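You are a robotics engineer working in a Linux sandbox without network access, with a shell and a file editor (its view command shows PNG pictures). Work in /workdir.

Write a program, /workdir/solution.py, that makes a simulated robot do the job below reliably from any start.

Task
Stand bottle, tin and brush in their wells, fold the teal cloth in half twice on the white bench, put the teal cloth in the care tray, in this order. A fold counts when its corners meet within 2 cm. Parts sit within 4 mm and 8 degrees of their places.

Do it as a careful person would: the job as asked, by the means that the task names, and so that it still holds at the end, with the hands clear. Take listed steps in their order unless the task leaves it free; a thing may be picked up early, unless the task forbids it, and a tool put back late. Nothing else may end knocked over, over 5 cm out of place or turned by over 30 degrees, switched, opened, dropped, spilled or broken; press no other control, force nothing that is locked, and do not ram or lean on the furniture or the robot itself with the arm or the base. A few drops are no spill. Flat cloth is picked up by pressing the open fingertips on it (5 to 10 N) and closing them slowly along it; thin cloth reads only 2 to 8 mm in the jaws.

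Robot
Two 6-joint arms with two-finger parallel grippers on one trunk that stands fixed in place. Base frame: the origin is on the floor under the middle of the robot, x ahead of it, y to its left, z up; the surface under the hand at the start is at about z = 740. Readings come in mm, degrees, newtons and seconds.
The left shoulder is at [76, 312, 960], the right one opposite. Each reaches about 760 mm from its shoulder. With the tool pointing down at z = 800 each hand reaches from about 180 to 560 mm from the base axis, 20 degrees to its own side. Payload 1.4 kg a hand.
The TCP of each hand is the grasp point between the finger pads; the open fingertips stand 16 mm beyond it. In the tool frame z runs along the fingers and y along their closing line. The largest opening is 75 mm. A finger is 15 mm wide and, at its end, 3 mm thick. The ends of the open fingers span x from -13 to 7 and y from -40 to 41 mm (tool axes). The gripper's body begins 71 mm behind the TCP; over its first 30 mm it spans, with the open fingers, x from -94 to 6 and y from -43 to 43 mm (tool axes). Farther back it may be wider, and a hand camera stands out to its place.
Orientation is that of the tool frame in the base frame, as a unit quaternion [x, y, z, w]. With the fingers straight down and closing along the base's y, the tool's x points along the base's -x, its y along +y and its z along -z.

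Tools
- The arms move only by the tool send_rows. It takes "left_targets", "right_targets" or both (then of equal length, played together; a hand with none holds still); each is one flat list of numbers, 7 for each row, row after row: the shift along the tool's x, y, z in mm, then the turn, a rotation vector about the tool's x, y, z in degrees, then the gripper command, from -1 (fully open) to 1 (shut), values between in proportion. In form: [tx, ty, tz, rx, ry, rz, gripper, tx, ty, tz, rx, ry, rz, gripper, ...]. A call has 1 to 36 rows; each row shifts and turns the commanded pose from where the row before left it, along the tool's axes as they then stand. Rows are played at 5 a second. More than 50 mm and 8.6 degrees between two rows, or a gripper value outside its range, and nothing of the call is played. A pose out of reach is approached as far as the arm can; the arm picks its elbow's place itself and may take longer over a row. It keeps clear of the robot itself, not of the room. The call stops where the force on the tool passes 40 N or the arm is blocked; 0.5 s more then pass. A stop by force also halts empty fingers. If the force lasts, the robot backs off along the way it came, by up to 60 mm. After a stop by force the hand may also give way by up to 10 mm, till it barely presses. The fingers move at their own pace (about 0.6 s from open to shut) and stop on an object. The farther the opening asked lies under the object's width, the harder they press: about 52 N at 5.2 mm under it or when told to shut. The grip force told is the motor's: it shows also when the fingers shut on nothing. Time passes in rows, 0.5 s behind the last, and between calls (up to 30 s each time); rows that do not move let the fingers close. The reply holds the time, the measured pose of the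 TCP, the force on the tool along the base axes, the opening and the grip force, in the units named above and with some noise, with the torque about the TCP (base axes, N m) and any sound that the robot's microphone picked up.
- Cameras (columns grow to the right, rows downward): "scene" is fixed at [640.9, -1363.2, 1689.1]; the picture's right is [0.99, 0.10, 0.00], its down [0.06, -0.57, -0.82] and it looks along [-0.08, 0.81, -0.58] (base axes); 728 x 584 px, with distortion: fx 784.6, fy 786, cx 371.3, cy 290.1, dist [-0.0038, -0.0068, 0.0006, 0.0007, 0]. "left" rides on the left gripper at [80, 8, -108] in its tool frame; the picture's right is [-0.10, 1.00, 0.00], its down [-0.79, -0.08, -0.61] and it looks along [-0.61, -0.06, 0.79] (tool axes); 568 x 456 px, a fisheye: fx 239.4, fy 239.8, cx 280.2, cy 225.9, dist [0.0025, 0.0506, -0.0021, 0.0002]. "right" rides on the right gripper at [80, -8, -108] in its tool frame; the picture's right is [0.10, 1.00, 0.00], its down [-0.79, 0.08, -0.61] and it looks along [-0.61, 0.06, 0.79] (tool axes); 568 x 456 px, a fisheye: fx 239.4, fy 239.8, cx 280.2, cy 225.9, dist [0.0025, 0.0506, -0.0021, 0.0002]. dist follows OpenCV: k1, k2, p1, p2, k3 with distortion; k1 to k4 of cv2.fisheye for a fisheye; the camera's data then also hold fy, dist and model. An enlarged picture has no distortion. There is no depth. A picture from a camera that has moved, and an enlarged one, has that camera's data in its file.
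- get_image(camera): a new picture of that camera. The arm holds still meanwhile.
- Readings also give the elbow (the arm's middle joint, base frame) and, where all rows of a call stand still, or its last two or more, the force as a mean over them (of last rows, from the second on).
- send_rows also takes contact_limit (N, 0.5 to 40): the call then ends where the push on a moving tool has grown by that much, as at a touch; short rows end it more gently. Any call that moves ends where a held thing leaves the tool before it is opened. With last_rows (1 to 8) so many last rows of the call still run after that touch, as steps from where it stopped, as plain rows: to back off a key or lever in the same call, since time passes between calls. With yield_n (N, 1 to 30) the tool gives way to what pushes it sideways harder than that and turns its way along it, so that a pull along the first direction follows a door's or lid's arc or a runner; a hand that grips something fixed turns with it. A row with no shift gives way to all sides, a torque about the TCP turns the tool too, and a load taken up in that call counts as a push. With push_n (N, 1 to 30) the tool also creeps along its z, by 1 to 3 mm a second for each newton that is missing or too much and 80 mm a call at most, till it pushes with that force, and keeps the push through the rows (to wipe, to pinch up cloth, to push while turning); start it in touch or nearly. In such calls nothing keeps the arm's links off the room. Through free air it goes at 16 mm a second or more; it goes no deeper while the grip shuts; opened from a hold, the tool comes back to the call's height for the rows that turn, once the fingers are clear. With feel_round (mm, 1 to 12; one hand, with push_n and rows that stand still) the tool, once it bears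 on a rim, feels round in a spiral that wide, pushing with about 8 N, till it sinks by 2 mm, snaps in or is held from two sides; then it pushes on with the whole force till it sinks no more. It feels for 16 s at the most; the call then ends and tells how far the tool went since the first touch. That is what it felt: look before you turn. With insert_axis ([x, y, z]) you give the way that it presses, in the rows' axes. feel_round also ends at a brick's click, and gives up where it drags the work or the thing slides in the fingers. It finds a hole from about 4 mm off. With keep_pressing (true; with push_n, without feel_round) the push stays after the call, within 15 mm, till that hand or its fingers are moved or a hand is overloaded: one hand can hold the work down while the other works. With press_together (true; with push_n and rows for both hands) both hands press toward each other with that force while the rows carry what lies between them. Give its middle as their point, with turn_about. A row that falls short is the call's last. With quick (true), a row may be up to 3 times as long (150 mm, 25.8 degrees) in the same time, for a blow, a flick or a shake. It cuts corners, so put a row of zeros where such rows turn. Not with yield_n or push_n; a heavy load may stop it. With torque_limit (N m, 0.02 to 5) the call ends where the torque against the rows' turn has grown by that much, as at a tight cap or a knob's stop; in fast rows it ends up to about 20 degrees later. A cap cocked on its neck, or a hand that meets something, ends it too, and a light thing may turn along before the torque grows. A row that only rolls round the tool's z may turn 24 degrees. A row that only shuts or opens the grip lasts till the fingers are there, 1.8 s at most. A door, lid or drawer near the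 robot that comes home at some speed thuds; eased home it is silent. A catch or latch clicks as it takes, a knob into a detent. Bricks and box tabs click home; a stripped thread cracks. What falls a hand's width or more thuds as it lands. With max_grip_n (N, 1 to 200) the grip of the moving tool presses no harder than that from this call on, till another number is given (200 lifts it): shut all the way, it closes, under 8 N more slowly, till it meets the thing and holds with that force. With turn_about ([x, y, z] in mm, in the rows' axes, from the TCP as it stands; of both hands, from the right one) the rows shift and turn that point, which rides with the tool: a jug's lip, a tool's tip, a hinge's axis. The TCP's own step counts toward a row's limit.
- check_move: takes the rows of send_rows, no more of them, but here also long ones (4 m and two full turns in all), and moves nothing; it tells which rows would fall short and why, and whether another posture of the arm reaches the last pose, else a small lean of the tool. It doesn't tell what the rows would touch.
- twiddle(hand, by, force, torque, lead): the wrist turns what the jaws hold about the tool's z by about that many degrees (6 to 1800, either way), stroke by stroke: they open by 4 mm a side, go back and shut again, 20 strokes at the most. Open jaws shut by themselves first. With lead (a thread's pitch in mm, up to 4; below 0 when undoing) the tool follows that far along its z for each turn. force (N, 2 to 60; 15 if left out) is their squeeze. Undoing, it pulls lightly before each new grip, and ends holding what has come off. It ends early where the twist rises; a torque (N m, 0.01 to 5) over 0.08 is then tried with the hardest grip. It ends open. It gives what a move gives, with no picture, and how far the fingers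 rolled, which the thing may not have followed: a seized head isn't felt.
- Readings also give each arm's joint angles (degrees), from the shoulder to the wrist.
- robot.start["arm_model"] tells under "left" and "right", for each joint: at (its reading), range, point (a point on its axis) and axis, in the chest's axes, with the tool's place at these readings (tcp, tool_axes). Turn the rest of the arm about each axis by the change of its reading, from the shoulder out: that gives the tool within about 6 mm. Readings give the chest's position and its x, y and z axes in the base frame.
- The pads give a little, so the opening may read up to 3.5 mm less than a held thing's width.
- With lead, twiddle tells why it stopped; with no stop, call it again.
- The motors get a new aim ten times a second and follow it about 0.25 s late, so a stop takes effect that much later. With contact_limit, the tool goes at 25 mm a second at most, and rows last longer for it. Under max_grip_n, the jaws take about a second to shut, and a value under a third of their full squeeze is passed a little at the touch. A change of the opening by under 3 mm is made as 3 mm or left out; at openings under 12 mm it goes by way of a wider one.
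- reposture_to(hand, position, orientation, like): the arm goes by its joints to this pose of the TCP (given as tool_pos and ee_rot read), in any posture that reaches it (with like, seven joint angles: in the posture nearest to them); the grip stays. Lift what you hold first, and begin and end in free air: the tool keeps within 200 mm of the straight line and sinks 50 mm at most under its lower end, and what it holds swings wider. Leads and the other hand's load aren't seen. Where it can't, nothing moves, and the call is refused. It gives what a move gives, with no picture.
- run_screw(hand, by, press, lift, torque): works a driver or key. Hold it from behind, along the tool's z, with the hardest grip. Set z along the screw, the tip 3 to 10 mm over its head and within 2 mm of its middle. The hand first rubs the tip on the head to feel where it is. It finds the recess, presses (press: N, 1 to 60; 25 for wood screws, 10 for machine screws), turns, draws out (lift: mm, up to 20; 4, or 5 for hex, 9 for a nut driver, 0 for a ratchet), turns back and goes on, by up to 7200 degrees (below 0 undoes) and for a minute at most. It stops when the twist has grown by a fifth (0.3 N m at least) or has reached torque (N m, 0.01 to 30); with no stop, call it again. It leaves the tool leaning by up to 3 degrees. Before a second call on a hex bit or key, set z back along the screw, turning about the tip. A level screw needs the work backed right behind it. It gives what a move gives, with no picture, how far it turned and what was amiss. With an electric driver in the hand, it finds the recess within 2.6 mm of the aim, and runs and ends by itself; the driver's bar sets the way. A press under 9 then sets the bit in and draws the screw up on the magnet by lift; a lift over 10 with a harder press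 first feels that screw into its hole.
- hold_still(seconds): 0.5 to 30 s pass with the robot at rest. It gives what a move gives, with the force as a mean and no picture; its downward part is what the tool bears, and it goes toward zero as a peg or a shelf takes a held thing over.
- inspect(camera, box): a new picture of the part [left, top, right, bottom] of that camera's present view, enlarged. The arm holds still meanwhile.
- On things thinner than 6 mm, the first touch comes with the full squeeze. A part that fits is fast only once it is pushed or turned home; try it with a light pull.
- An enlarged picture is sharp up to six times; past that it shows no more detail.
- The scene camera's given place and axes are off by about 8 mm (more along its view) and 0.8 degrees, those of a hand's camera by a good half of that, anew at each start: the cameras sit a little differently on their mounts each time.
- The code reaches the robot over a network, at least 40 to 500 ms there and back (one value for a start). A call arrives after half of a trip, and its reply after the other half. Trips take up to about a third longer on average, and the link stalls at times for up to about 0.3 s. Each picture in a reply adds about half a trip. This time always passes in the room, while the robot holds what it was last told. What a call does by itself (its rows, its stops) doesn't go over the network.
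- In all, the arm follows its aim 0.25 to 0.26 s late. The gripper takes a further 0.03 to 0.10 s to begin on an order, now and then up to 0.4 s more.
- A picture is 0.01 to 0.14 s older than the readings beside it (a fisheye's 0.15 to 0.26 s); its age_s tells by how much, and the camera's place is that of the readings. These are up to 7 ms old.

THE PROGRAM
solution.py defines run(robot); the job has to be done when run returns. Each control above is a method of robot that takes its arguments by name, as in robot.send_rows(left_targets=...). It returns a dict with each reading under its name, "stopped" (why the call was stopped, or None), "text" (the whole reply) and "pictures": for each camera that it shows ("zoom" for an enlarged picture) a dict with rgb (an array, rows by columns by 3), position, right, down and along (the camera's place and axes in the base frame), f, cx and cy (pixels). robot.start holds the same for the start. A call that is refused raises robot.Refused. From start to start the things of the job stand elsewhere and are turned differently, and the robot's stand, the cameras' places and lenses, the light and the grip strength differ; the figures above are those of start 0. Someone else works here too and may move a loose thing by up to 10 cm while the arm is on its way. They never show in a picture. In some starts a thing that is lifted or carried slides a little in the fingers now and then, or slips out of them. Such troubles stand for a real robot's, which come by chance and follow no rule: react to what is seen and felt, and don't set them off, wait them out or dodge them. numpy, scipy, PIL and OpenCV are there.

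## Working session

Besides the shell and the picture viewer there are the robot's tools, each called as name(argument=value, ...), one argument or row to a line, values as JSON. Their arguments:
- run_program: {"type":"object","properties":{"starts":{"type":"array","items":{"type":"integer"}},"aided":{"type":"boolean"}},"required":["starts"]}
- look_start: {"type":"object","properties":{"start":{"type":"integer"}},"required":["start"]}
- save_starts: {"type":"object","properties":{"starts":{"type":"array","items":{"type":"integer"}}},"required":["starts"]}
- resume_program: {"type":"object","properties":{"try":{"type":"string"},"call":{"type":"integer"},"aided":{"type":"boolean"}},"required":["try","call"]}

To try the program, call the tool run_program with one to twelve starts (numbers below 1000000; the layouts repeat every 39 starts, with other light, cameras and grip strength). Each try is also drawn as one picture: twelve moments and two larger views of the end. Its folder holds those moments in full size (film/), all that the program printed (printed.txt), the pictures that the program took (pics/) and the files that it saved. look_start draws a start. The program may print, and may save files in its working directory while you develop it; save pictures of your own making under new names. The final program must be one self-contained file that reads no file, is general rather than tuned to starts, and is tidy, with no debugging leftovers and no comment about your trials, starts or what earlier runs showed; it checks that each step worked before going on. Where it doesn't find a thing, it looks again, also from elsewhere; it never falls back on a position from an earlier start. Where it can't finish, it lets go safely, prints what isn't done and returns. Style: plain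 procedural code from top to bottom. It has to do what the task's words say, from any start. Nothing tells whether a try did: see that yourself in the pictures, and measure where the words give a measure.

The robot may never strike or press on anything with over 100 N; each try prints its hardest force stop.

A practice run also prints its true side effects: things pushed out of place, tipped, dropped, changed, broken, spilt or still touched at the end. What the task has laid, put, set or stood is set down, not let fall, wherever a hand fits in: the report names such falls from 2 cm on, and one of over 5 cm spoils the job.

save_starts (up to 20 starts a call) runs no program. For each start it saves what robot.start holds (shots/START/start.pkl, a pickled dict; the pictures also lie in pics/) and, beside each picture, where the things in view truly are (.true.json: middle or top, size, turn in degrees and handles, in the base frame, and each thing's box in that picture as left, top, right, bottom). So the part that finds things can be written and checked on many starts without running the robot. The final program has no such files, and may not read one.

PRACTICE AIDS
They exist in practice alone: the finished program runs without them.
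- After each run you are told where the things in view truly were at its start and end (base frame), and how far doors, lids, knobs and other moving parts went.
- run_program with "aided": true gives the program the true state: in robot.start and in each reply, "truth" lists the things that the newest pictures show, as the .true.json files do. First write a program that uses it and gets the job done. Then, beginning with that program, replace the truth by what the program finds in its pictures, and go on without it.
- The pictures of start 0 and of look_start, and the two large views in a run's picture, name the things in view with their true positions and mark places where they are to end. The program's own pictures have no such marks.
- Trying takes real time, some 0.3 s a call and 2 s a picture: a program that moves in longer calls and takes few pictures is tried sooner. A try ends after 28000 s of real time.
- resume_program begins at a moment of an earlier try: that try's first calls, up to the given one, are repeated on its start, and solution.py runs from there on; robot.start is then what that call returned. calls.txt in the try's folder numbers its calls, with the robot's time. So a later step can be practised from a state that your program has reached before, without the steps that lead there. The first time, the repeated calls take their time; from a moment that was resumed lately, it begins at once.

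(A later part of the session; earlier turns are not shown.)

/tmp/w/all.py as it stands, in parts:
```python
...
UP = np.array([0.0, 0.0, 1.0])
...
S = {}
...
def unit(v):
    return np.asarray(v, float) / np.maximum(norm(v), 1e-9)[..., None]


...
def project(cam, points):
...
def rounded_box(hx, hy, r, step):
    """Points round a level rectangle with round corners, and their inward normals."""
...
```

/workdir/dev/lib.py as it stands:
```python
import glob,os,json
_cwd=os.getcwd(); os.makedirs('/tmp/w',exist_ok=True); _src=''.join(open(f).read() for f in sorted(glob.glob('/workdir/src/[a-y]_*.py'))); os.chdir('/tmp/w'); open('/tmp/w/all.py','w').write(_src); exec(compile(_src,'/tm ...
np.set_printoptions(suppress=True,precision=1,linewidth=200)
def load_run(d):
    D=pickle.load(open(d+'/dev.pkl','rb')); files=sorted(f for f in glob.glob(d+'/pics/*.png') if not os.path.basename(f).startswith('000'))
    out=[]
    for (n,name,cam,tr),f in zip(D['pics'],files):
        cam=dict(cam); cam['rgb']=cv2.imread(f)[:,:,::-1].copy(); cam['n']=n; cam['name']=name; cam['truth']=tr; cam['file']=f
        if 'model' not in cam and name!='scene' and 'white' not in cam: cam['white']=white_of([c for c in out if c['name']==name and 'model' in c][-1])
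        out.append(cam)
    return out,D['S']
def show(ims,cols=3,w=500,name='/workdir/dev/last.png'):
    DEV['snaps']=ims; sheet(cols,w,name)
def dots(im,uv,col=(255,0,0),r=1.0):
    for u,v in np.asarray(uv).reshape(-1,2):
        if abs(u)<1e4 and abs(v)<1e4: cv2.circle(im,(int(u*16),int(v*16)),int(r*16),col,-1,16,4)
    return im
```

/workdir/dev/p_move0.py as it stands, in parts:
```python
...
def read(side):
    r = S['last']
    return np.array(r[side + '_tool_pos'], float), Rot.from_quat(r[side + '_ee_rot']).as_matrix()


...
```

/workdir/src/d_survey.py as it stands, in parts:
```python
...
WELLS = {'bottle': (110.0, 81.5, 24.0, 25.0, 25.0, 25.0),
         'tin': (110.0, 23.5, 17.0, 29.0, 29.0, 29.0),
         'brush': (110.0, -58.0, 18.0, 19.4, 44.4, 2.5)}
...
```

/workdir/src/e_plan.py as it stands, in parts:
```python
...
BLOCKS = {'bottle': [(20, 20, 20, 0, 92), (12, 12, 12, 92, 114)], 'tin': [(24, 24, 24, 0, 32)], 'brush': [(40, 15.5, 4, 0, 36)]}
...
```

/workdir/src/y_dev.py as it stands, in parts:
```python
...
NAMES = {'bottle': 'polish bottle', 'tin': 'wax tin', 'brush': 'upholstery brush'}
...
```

```bash
cd /workdir && grep -v "TEXT\|picture" runs/019_start1/log.txt | awk '/PLAN/{c++} c==1' | cut -c1-160 | head -16; echo; grep -v "TEXT\|picture" runs/019_start7/log.txt | awk '/PLAN/{c++} c==2' | cut -c1-160 | sed -n 12,30p; grep TEXT runs/019_start7/log.txt | uniq | head -5 | cut -c1-250
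```

```text
PLAN bottle right 24.592791021508077 [295.  264.6 739.8] [ 451.9 -241.6  744. ]
  #50 t51.6 r n1 p[ 250.5 -301.1  999.4] d[ 0.3 -0.8 -0.4] dR[ 0.1  0.  -0.2] F[ 1.6 -0.2 -0.3] w75.0 g0.0  
  #51 t56.8 r n23 p[275.  220.5 916.5] d[-2.2 -1.3  1.5] dR[-0.  -0.2  0.1] F[-0.3 -1.8 -0.6] w75.0 g0.1  
  #52 t57.5 r n1 p[275.3 220.4 916.4] d[-1.2 -1.   0.9] dR[-0.1 -0.   0.1] F[ 0.  -0.4  0.2] w75.0 g0.1  
round bottle [0.  2.5 0. ] 0.9873134802414162
round tin [0.8 3.3 0. ] 0.9998181811246005
round brush [-15. -15.   0.] 0.8218535463180953
  FIT free bottle [0.84] foot [293.4 264.4 743.2] tilt [ 0.5 -0.5]  true [296.0, 257.0, 797.0] tilt 0 err [-2.   6.8  3.2]
  #55 t58.9 r n2 p[275.8 222.9 875.2] d[0.4 0.9 6.4] dR[ 0.4 -0.2  0.2] F[2.5 7.6 1.4] w75.0 g0.1  
  #56 t59.7 r n1 p[275.4 222.9 874.7] d[-0.1  0.6  3.9] dR[ 0.2 -0.2  0.1] F[0.  0.7 0.6] w75.0 g0.0  
round bottle [ 0.  -2.5  0. ] 0.8951397331870655
round tin [1.2 3.8 0. ] 0.9998181811246005
round brush [ 1.  8. -0.] 0.7051569340992554
  FIT free bottle [0.81] foot [293.1 264.3 743.7] tilt [ 0.4 -0.7]  true [296.0, 257.0, 797.0] tilt 0 err [-2.5  6.6  3.7]
  #59 t60.8 r n6 p[275.4 222.9 874.7] d[-12.6 -29.6  56.4] dR[ 0.5 -0.4  0.2] F[0.  0.8 0.5] w75.0 g0.0  
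  #60 t62.6 r n6 p[259.8 184.8 927. ] d[ 0.3  0.4 -6.3] dR[-0.3  0.2  0.1] F[2.1 3.1 0.4] w75.0 g0.0  

round bottle [0. 0. 0.] 0.9984698038790298
round tin None 0.0
round brush [-2. -1.  0.] 0.9847613847566746
  FIT free bottle [0.97] foot [436.8 -80.3 742.5] tilt [-0.3 -0.2]  true [442.0, -81.0, 798.0] tilt 0 err [-5.5  0.5  1.5]
  #83 t100.4 r n6 p[426.3 -86.3 819.8] d[-2.4 -0.8 -0.9] dR[0.2 0.5 0.2] F[-6.9 -3.9  1.2] w75.0 g0.1  
  #84 t101.4 r n1 p[434.9 -81.6 811.1] d[-0.3  0.2 -0.2] dR[ 0.2  0.2 -0.1] F[ 4.6  2.7 -0.6] w75.0 g0.0  
  #85 t102.3 r n1 p[434.6 -81.2 810.8] d[-0.6  0.6 -0.5] dR[ 0.1  0.1 -0.1] F[ 0.8 -0.6  0.6] w75.0 g0.0  
  FIT free bottle [0.98] foot [436.6 -79.8 743. ] tilt [-0.5 -0.4]  true [442.0, -81.0, 798.0] tilt 0 err [-5.9  0.8  2. ]
  #87 t103.4 r n1 p[433.7 -81.9 810.2] d[ 0.1  0.6 -0.4] dR[ 0.1 -0.  -0.1] F[-2.3 -1.3  0.2] w75.0 g0.1  
  #88 t105.2 r n1 p[433.7 -82.2 810.1] d[ 0.1  0.3 -0.5] dR[ 0.   0.1 -0.1] F[-2.  -0.2  0.6] w38.6 g60.0  
  #89 t106.5 r n3 p[428.6 -85.  818.9] d[ -5.1  -2.8 -10.9] dR[-0.9  1.6 -0. ] F[ 0.1  0.4 -2.7] w38.6 g59.7  
  #90 t107.5 r n2 p[428.4 -85.6 829.8] d[ -5.3  -3.4 -10.3] dR[-0.9  1.3 -0. ] F[ 0.5 -0.5 -3.1] w38.6 g59.2  
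  FIT held bottle [1.0] foot [429.1 -84.4 762.6] tilt [0.9 0.8] change [-0.8 -0.2  0.1] [-0.1 -0.2  0.1] true [435.0, -84.0, 817.0] tilt 2 err [-5.   0.4  2.6]
  #92 t110.4 r n18 p[ 495.1 -122.5  856.2] d[-102.3   72.8   -0. ] dR[ 0.1 -0.8 12.9] F[1.1 1.2 1. ] w23.0 g60.2  stopped in row 8 (right hand): the held thing 
  #93 t113.1 r n10 p[ 322.7 -301.6 1000. ] d[ 2.7 -1.6  0. ] dR[-0.1  0.1  0.1] F[ 1.9  1.1 -3.2] w22.7 g60.2  
find_tray 0 [ 490.4 -275.9    0.1] 66 200
spot bottle scene False [ 685.  -142.5  740. ] 0.3729096163483339
spot bottle scene True [680.5  69.4 760. ] 0.686134345347425
  FIT free bottle [0.19, 0.19] foot [663.2  72.1 759.7] tilt [-11.8  56.1]  true [296.0, -297.0, 950.0] tilt 27 err [ 355.5  424.9 -189.5]
     TEXT ['left hand out of reach, approached as far as the arm can: row 7 (row 7: the arm is stretched; short by 24.0 mm and 3.0 degrees)', 'stops so far: 1, the hardest at 40 N']
     TEXT ['stops so far: 2, the hardest at 40 N']
     TEXT ['stops so far: 3, the hardest at 40 N']
     TEXT ['stops so far: 4, the hardest at 40 N']
     TEXT ['stops so far: 5, the hardest at 40 N']
```

```bash
cd /workdir && grep -h "#92 " runs/019_start7/log.txt | cut -c130-400; for s in 20 5 13 38; do echo == $s; grep -E "PLAN|FIT well|short|seated|stopped|blocked|stretch|fell" runs/019_start$s/log.txt | grep -v "^round" | sed 's/foot.*change/ch/' | cut -c1-215 | uniq | head -40; done
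```

```text
8 (right hand): the held thing left the tool; the commanded pose is now the measured one
== 20
PLAN bottle left 23.074719009358414 [779.  253.7 740. ] [439.6 -63.2 741.5]
PLAN bottle right 25.174413972947026 [443.6 -67.4 741.5] [ 608.7 -181.8  744. ]
  FIT well bottle [0.84] ch [-2.3  0.8  3.6] [-0.1  0.1 -0. ] 
short -1.4919923468411298 [ 1.4  1.1 -1.5]
seated? [ 1.1 -0.2 -1.9] [0.1 0.4 1.4]
PLAN tin left 25.710791131425268 [575.9 423.4 739.8] [439.6 -63.2 741.5]
PLAN tin right 23.21658789886685 [441.3 -65.5 741.5] [ 608.4 -239.8  744. ]
  FIT well tin [0.94] ch [-2.7 -0.7  0.4] [-0.1  0.1 -0. ] 
short -0.3317589045442446 [ 1.9  0.  -0.3]
seated? [-4.6 -1.3  3.4] [-0.   0.3 -3.6]
PLAN tin right 23.277555086355004 [ 610.3 -247.2  747.8] [ 608.9 -239.8  744. ]
  FIT well tin [0.95] ch [-1.9 -1.3  0.3] [-0.1  0.1 -0. ] 
short 5.720247622377769 [ 1.  -0.2  0.7]
seated? [ 0.5 -0.6  0.8] [-0.   0.1  0.4]
PLAN brush left 23.873986683963558 [499.1 322.2 740.7] [424.6 -18.2 741.5]
PLAN brush left 24.112792693847656 [498.7 304.7 741.1] [424.6 -18.2 741.5]
PLAN brush right 17.34856078114604 [426.7 -22.2 741.5] [ 608.5 -321.3  744. ]
  FIT well brush [0.98] ch [-4.5 -3.   2.8] [0.2 0.2 0.1] 
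short 0.8995727966984077 [-0.4  0.3  0.9]
seated? [-1.4 -0.4  7. ] [0.  0.9 0.5]
PLAN brush right -65.12260238669317 [ 611.8 -327.2  753.9] [ 608.8 -321.2  744. ]
     TEXT ["right hand out of reach, approached as far as the arm can: row 5 (row 5: the arm can't take that pose from this posture; short by 26.0 mm and 3.0 degrees)"]
  #279 t305.5 r n1 p[ 618.4 -320.1  817.5] d[-19.3  -0.6 -51.8] dR[-0.4  6.4  0.1] F[-11.1  -0.8  -6.6] w74.8 g0.1  stopped in row 1 (right hand): the force on the tool passed its limit at 40 N (the readings are fro
PLAN brush right -80.5792614828453 [ 631.  -323.2  754.1] [ 608.8 -321.2  744. ]
PLAN brush right -62.33331639804448 [ 608.1 -325.7  754.3] [ 608.8 -321.2  744. ]
     TEXT ['right hand out of reach, approached as far as the arm can: row 5 (row 5: joint 4 at its end (1 is at the shoulder); short by 17.0 mm and 2.0 degrees)', 'stops so far: 1, the hardest at 40 N']
PLAN brush right -84.05731137803156 [ 632.3 -324.   771.2] [ 608.8 -321.2  744. ]
PLAN brush right -65.60153957155056 [ 612.  -327.   755.6] [ 608.8 -321.2  744. ]
     TEXT ['right hand out of reach, approached as far as the arm can: row 5 (row 5: joint 4 at its end (1 is at the shoulder); short by 24.0 mm and 3.0 degrees)', 'stops so far: 1, the hardest at 40 N']
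  #307 t325.6 r n1 p[ 632.6 -319.7  834. ] d[ -7.1   1.4 -28.9] dR[-0.2  3.   0.1] F[-2.6  0.3 -3.2] w74.8 g0.1  stopped in row 1 (right hand): the force on the tool passed its limit at 40 N (the readings are from a
PLAN brush right -80.58771056464639 [ 628.5 -325.2  770.6] [ 608.8 -321.2  744. ]
== 5
PLAN bottle left 24.854155355285126 [648.5 169.  739.9] [442.7 -87.3 741.5]
PLAN bottle right 25.18854487943665 [444.9 -88.  741.5] [ 604.8 -304.9  744. ]
  FIT well bottle [0.76] ch [-1.9  0.3  1.4] [-0.   0.5  0. ] 
short -0.9479290989683022 [ 1.2 -0.7 -0.9]
seated? [-0.5  0.9 -2. ] [ 0.4  0.4 -1.7]
PLAN tin right 22.728702687436684 [403.8 161.3 739.6] [ 605.3 -362.9  744. ]
  FIT well tin [0.95] ch [-0.6  0.5 -0.3] [ 0.2  0.2 -0. ] 
short 3.4294904095554557 [1.8 0.3 0.8]
seated? [-5.2  0.1  2.8] [ 0.1  0.4 -7.3]
PLAN tin right 22.867746576272992 [ 604.7 -368.8  746.5] [ 605.3 -363.1  744. ]
  FIT well tin [0.9] ch [-1.8  0.7 -0.5] [ 0.1  0.1 -0. ] 
short 1.1214092464323357 [ 0.2 -0.5  1.1]
seated? [-1.   1.3  0.5] [0.3 0.3 0.5]
PLAN brush left 24.12970193091645 [396.2 158.  753.3] [442.7 -12.3 741.5]
PLAN brush left 23.91955616119551 [369.9 290.2 750.7] [442.7 -12.3 741.5]
PLAN brush left 23.984680666901866 [364.3 302.2 744.5] [442.7 -12.3 741.5]
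PLAN brush right 9.141405021084635 [447.1 -16.  741.5] [ 605.9 -444.6  744. ]
  FIT well brush [0.97] ch [-3.6  1.7  3.3] [ 0.   0.1 -0.1] 
short 5.120179683511992 [ 0.6 -0.9  4.3]
seated? [-3.9  1.7  1.6] [ 1.7  1.9 -1.7]
PLAN brush right -67.6084885910018 [ 602.6 -452.1  748.9] [ 605.4 -444.7  744. ]
     TEXT ['right hand out of reach, approached as far as the arm can: row 6 (row 6: joint 4 at its end (1 is at the shoulder); short by 17.0 mm and 3.0 degrees)']
PLAN brush right -69.50932856414886 [ 604.9 -446.8  750.6] [ 605.4 -444.7  744. ]
     TEXT ['right hand out of reach, approached as far as the arm can: row 6 (row 6: joint 4 at its end (1 is at the shoulder); short by 8.0 mm and 1.0 degrees)']
PLAN brush right -67.06293804139987 [ 604.3 -445.6  741.6] [ 605.4 -444.7  744. ]
     TEXT ["right hand out of reach, approached as far as the arm can: row 6 (row 6: the arm can't take that pose from this posture; short by 19.0 mm and 3.0 degrees)"]
PLAN brush right -69.3138821267184 [ 605.  -445.3  752.2] [ 605.4 -444.7  744. ]
     TEXT ["right hand out of reach, approached as far as the arm can: row 6 (row 6: the arm can't take that pose from this posture; short by 11.0 mm and 2.0 degrees)"]
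PLAN brush right -67.26878532838234 [ 604.3 -445.6  741.6] [ 605.4 -444.7  744. ]
     TEXT ["right hand out of reach, approached as far as the arm can: row 6 (row 6: the arm can't take that pose from this posture; short by 13.0 mm and 2.0 degrees)"]
== 13
PLAN bottle left 25.24130866936663 [400.5 384.7 739.8] [378.1 -15.1 741.5]
PLAN bottle right 25.2401826646706 [378.3 -16.3 741.5] [ 500.9 -247.2  744. ]
  FIT well bottle [0.8] ch [0.2 0.3 2.1] [0.  0.2 0. ] 
short -1.1715700333093082 [ 1.2 -1.8 -1.2]
seated? [ 0.1 -4.2 -0.8] [-1.9 -0.6  1.3]
PLAN bottle right 24.630667776886742 [ 504.8 -246.9  745.3] [ 500.9 -247.2  744. ]
  FIT well bottle [0.81] ch [-1.1  0.7  1.1] [-0.   0.4  0. ] 
short -0.7713726070422808 [-0.1  0.5 -0.8]
seated? [-0.7 -0.8 -1. ] [-0.7  0.1 -0.4]
PLAN tin left 25.789516622896745 [564.6 342.8 739.6] [378.1 -15.1 741.5]
PLAN tin left 25.757063432583465 [562.3 363.7 740.5] [378.1 -15.1 741.5]
PLAN tin right 22.978166840342087 [379.5 -17.7 741.5] [ 501.2 -305.2  744. ]
  FIT well tin [0.96] ch [-1.7  0.3  0.3] [ 0.1  0.2 -0. ] 
short 0.685584877135966 [1.4 0.2 0.7]
seated? [-3.4 -1.7  3.4] [-0.   0.3 -4.6]
PLAN tin right 22.899820816230903 [ 502.6 -310.3  747.7] [ 501.3 -305.2  744. ]
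  FIT well tin [0.94] ch [-1.5  0.8  0.1] [ 0.  0. -0.] 
short 0.6593237764124069 [ 0.6 -1.   0.7]
seated? [-1.7 -0.9  1.2] [0.1 0.2 1.1]
PLAN brush left -107.82252480173455 [696.7  95.9 743.5] [378.1 -15.1 741.5]
PLAN brush left 23.083282256601095 [692.7 127.4 743.5] [438.1 -90.1 741.5]
PLAN brush right 23.32431806916839 [439.2 -89.7 741.5] [ 501.8 -386.7  744. ]
  FIT well brush [0.93] ch [-1.7 -0.9  2.4] [-0. -0.  0.] 
short 1.1757240078112545 [-0.4  0.2  1.2]
seated? [2.2 0.3 2.3] [-0.3 -1.5  0.1]
== 38
PLAN bottle right 24.190522601861282 [384.  221.4 739.9] [ 562.3 -253.9  744. ]
     TEXT ['right hand out of reach, approached as far as the arm can: row 1 (row 1: the arm would meet the other arm; short by 4.0 mm and 0.0 degrees)']
  FIT well bottle [0.9] ch [-1.5  1.   1.1] [0.1 0.1 0. ] 
short 0.3330244299534115 [ 2.2 -0.7  0.3]
seated? [ 1.4 -0.2 -1.9] [-0.2  0.1  1.2]
PLAN tin left 23.989529340925447 [728.4 141.9 739.8] [385.8 -12.1 741.5]
PLAN tin right 22.999448032915968 [388.3 -17.  741.5] [ 562.3 -311.9  744. ]
  FIT well tin [0.94] ch [-1.4  0.4  0.2] [ 0.   0.2 -0. ] 
short 1.0460289216212004 [1.4 0.  1. ]
seated? [-1.8 -1.4  1.6] [0.2 0.4 0.2]
PLAN brush left 24.824606004394802 [575.5 301.9 740.1] [430.8 -87.1 741.5]
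PLAN brush left 24.864363370980005 [544.1 294.2 740.6] [430.8 -87.1 741.5]
PLAN brush left 24.864363370980005 [465.7 290.3 741.2] [430.8 -87.1 741.5]
PLAN brush right 22.510611751599644 [433.7 -90.9 741.5] [ 562.2 -393.4  744. ]
  FIT well brush [0.76] ch [-4.3 -2.4  1.4] [-0.  0.  0.] 
short 3.0036662541832584 [0.8 0.4 2.8]
seated? [ 1.2 -3.   3.6] [-0.1 -1.6  0.4]
```

```bash
cd /workdir && python3 -c "
import json
d=json.load(open('shots/0/pics/000_scene.true.json'))
print([k for k in d])
for t in d['things']: print({k:v for k,v in t.items() if k not in('box',)})
" | cut -c1-420; ls start0/pics; python3 - <<'E'
import cv2
im=cv2.imread('/workdir/runs/019_start38/film.png'); print(im.shape)
E
```

```text
['time_s', 'things']
{'name': 'polish bottle', 'centre': [370.0, 341.0, 797.0], 'size': [40.0, 40.0, 114.0], 'yaw': 27.0, 'tilt': 0, 'foot_top_z': [740.0, 854.0]}
{'name': 'wax tin', 'centre': [521.0, 271.0, 756.0], 'size': [48.0, 48.0, 32.0], 'yaw': -97.0, 'tilt': 0, 'foot_top_z': [740.0, 772.0]}
{'name': 'upholstery brush', 'centre': [617.0, 298.0, 758.0], 'size': [80.0, 31.0, 36.0], 'yaw': 25.0, 'tilt': 0, 'foot_top_z': [740.0, 776.0]}
{'name': 'teal cloth', 'centre': [520.0, -2.0, 741.0], 'corners': [[345.0, -167.0, 741.0], [687.0, -173.0, 741.0], [686.0, 170.0, 741.0], [345.0, 176.0, 741.0]], 'top_z': 742.0, 'own_corners': [[345.0, 176.0, 741.0], [345.0, -167.0, 741.0], [687.0, -173.0, 741.0], [686.0, 170.0, 741.0]], 'lies_open': 1.0}
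{'name': 'white bench', 'top': [645.0, -15.0, 740.0], 'size': [1190.0, 690.0], 'yaw': -90.0}
{'name': 'care tray', 'top': [461.0, -325.0, 744.0], 'size': [212.0, 212.0], 'yaw': -90.0}
{'name': 'care tray', 'centre': [495.0, -325.0, 752.0], 'size': [222.0, 290.0, 24.0], 'yaw': -90.0, 'tilt': 0, 'foot_top_z': [740.0, 764.0]}
000_left.json
000_left.png
000_right.json
000_right.png
000_scene.json
000_scene.png
(1000, 1280, 3)
```

View /workdir/runs/019_start38/film.png

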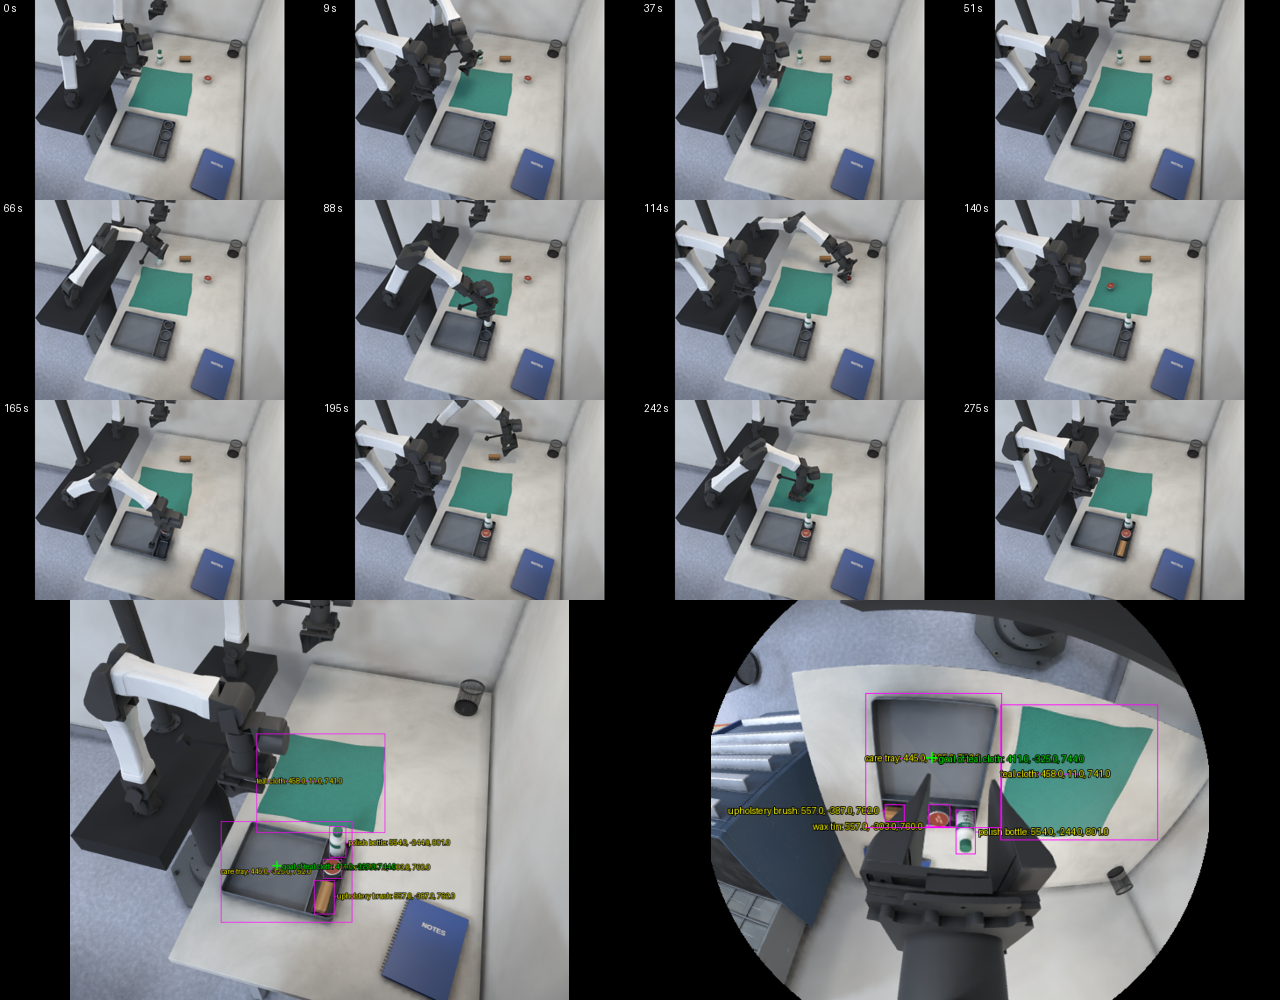

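```bash
cd /workdir && cat > dev/a15.py <<'E'
import sys
exec(open('/workdir/dev/lib.py').read())
np.set_printoptions(precision=1)
ims=[]
for d in sorted(glob.glob('/workdir/runs/%s_*'%sys.argv[1])):
    cams,S0=load_run(d); seen=set()
    for i,c in enumerate(cams):
        if c.get('tag',[0])[0]=='well' and c['tag'][1] not in seen:
            name=c['tag'][1]; seen.add(name); h=[k for k in cams[:i] if k.get('tag',[0])[0]=='held'][-1]; H=BLOCKS[name][-1][4]/2
            tt=[k['truth']['care tray'] for k in cams[:i+1] if 'care tray' in k['truth']][-1]; tw=np.array(tt['centre'])+np.r_[WELLS[name][:2],-8]
            ew=c['tag'][2][0]-tw; ei=h['tag'][2][0]+H*h['tag'][2][1][:,2]-h['truth'][NAMES[name]]['centre']
            nxt=[k for k in cams[i:] if k.get('tag',[0])[0]=='free']
            fin=np.array(nxt[0]['truth'][NAMES[name]]['centre'])-tw-H*UP if nxt and NAMES[name] in nxt[0]['truth'] else None
            print(d[-7:],name,'diff',ew-ei,'final',fin,'view',unit(c['tag'][2][0]-c['position']),'tilt',h['truth'][NAMES[name]]['tilt'])
            if name=='brush':
                S['tray']=S0['tray']; im=(255*(c['rgb']/255.)**0.6).astype(np.uint8); p=c['tag'][2]; hh,hy,hx,r=WELLS[name][2:]; rim,inw=rounded_box(hx,hy,r,2.5)
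                for q in (0,1.7): dots(im,project(c,(rim+inw*q+(hh-4)*UP)@p[1].T+p[0]),(255,255,0),.8)
                ims+=[im,nxt[0]['rgb']]
show(ims[:12],4,480)
E
python3 dev/a15.py 019
```

```text
_start1 tin diff [-1.   0.7 -0.6] final [ 0.  -0.5  0. ] view [ 0.5 -0.6 -0.6] tilt 1
_start1 brush diff [ 0.2 -0.9 -0.7] final [ 1. -2.  0.] view [ 0.1 -0.6 -0.8] tilt 0
start13 bottle diff [-0.3  0.3  0.7] final [ 0.  -0.5  0. ] view [ 0.5  0.1 -0.9] tilt 1
start13 tin diff [-0.5 -0.2 -0.9] final [ 2.  -0.5  0. ] view [ 0.2  0.7 -0.7] tilt 0
start13 brush diff [ 0.2 -1.  -1. ] final [ 0. -2.  0.] view [ 0.1 -0.5 -0.9] tilt 0
start20 bottle diff [-1.6  0.1  2.1] final [ 1.  -0.5  0. ] view [ 0.6  0.1 -0.8] tilt 2
start20 tin diff [ 0.2 -0.5 -1.2] final [3.  0.5 0. ] view [ 0.2  0.7 -0.7] tilt 0
start20 brush diff [-0.3  1.6 -0.3] final [-2.  2.  0.] view [ 0.   0.6 -0.8] tilt 4
start38 bottle diff [-1.7  0.2  0.8] final [-1.  -0.5  0. ] view [ 0.7  0.  -0.7] tilt 2
start38 tin diff [-0.   0.  -0.7] final [ 2.  -1.5  0. ] view [ 0.2  0.7 -0.7] tilt 1
start38 brush diff [ 0.8 -2.9 -2. ] final [ 2. -4.  0.] view [ 0.1 -0.5 -0.9] tilt 1
_start5 bottle diff [-1.  -0.4  1. ] final [ 0.  -0.5  0. ] view [ 0.6 -0.  -0.8] tilt 1
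_start5 tin diff [-0.4 -0.1 -0.8] final [2.  0.5 0. ] view [ 0.3  0.7 -0.7] tilt 0
_start5 brush diff [-0.1  0.1 -2.6] final [ 0. -3.  0.] view [ 0.1  0.4 -0.9] tilt 9
_start7 brush diff [-0.6 -1.8 -0.8] final [ 3. -4.  0.] view [ 0.1 -0.6 -0.8] tilt 5
```

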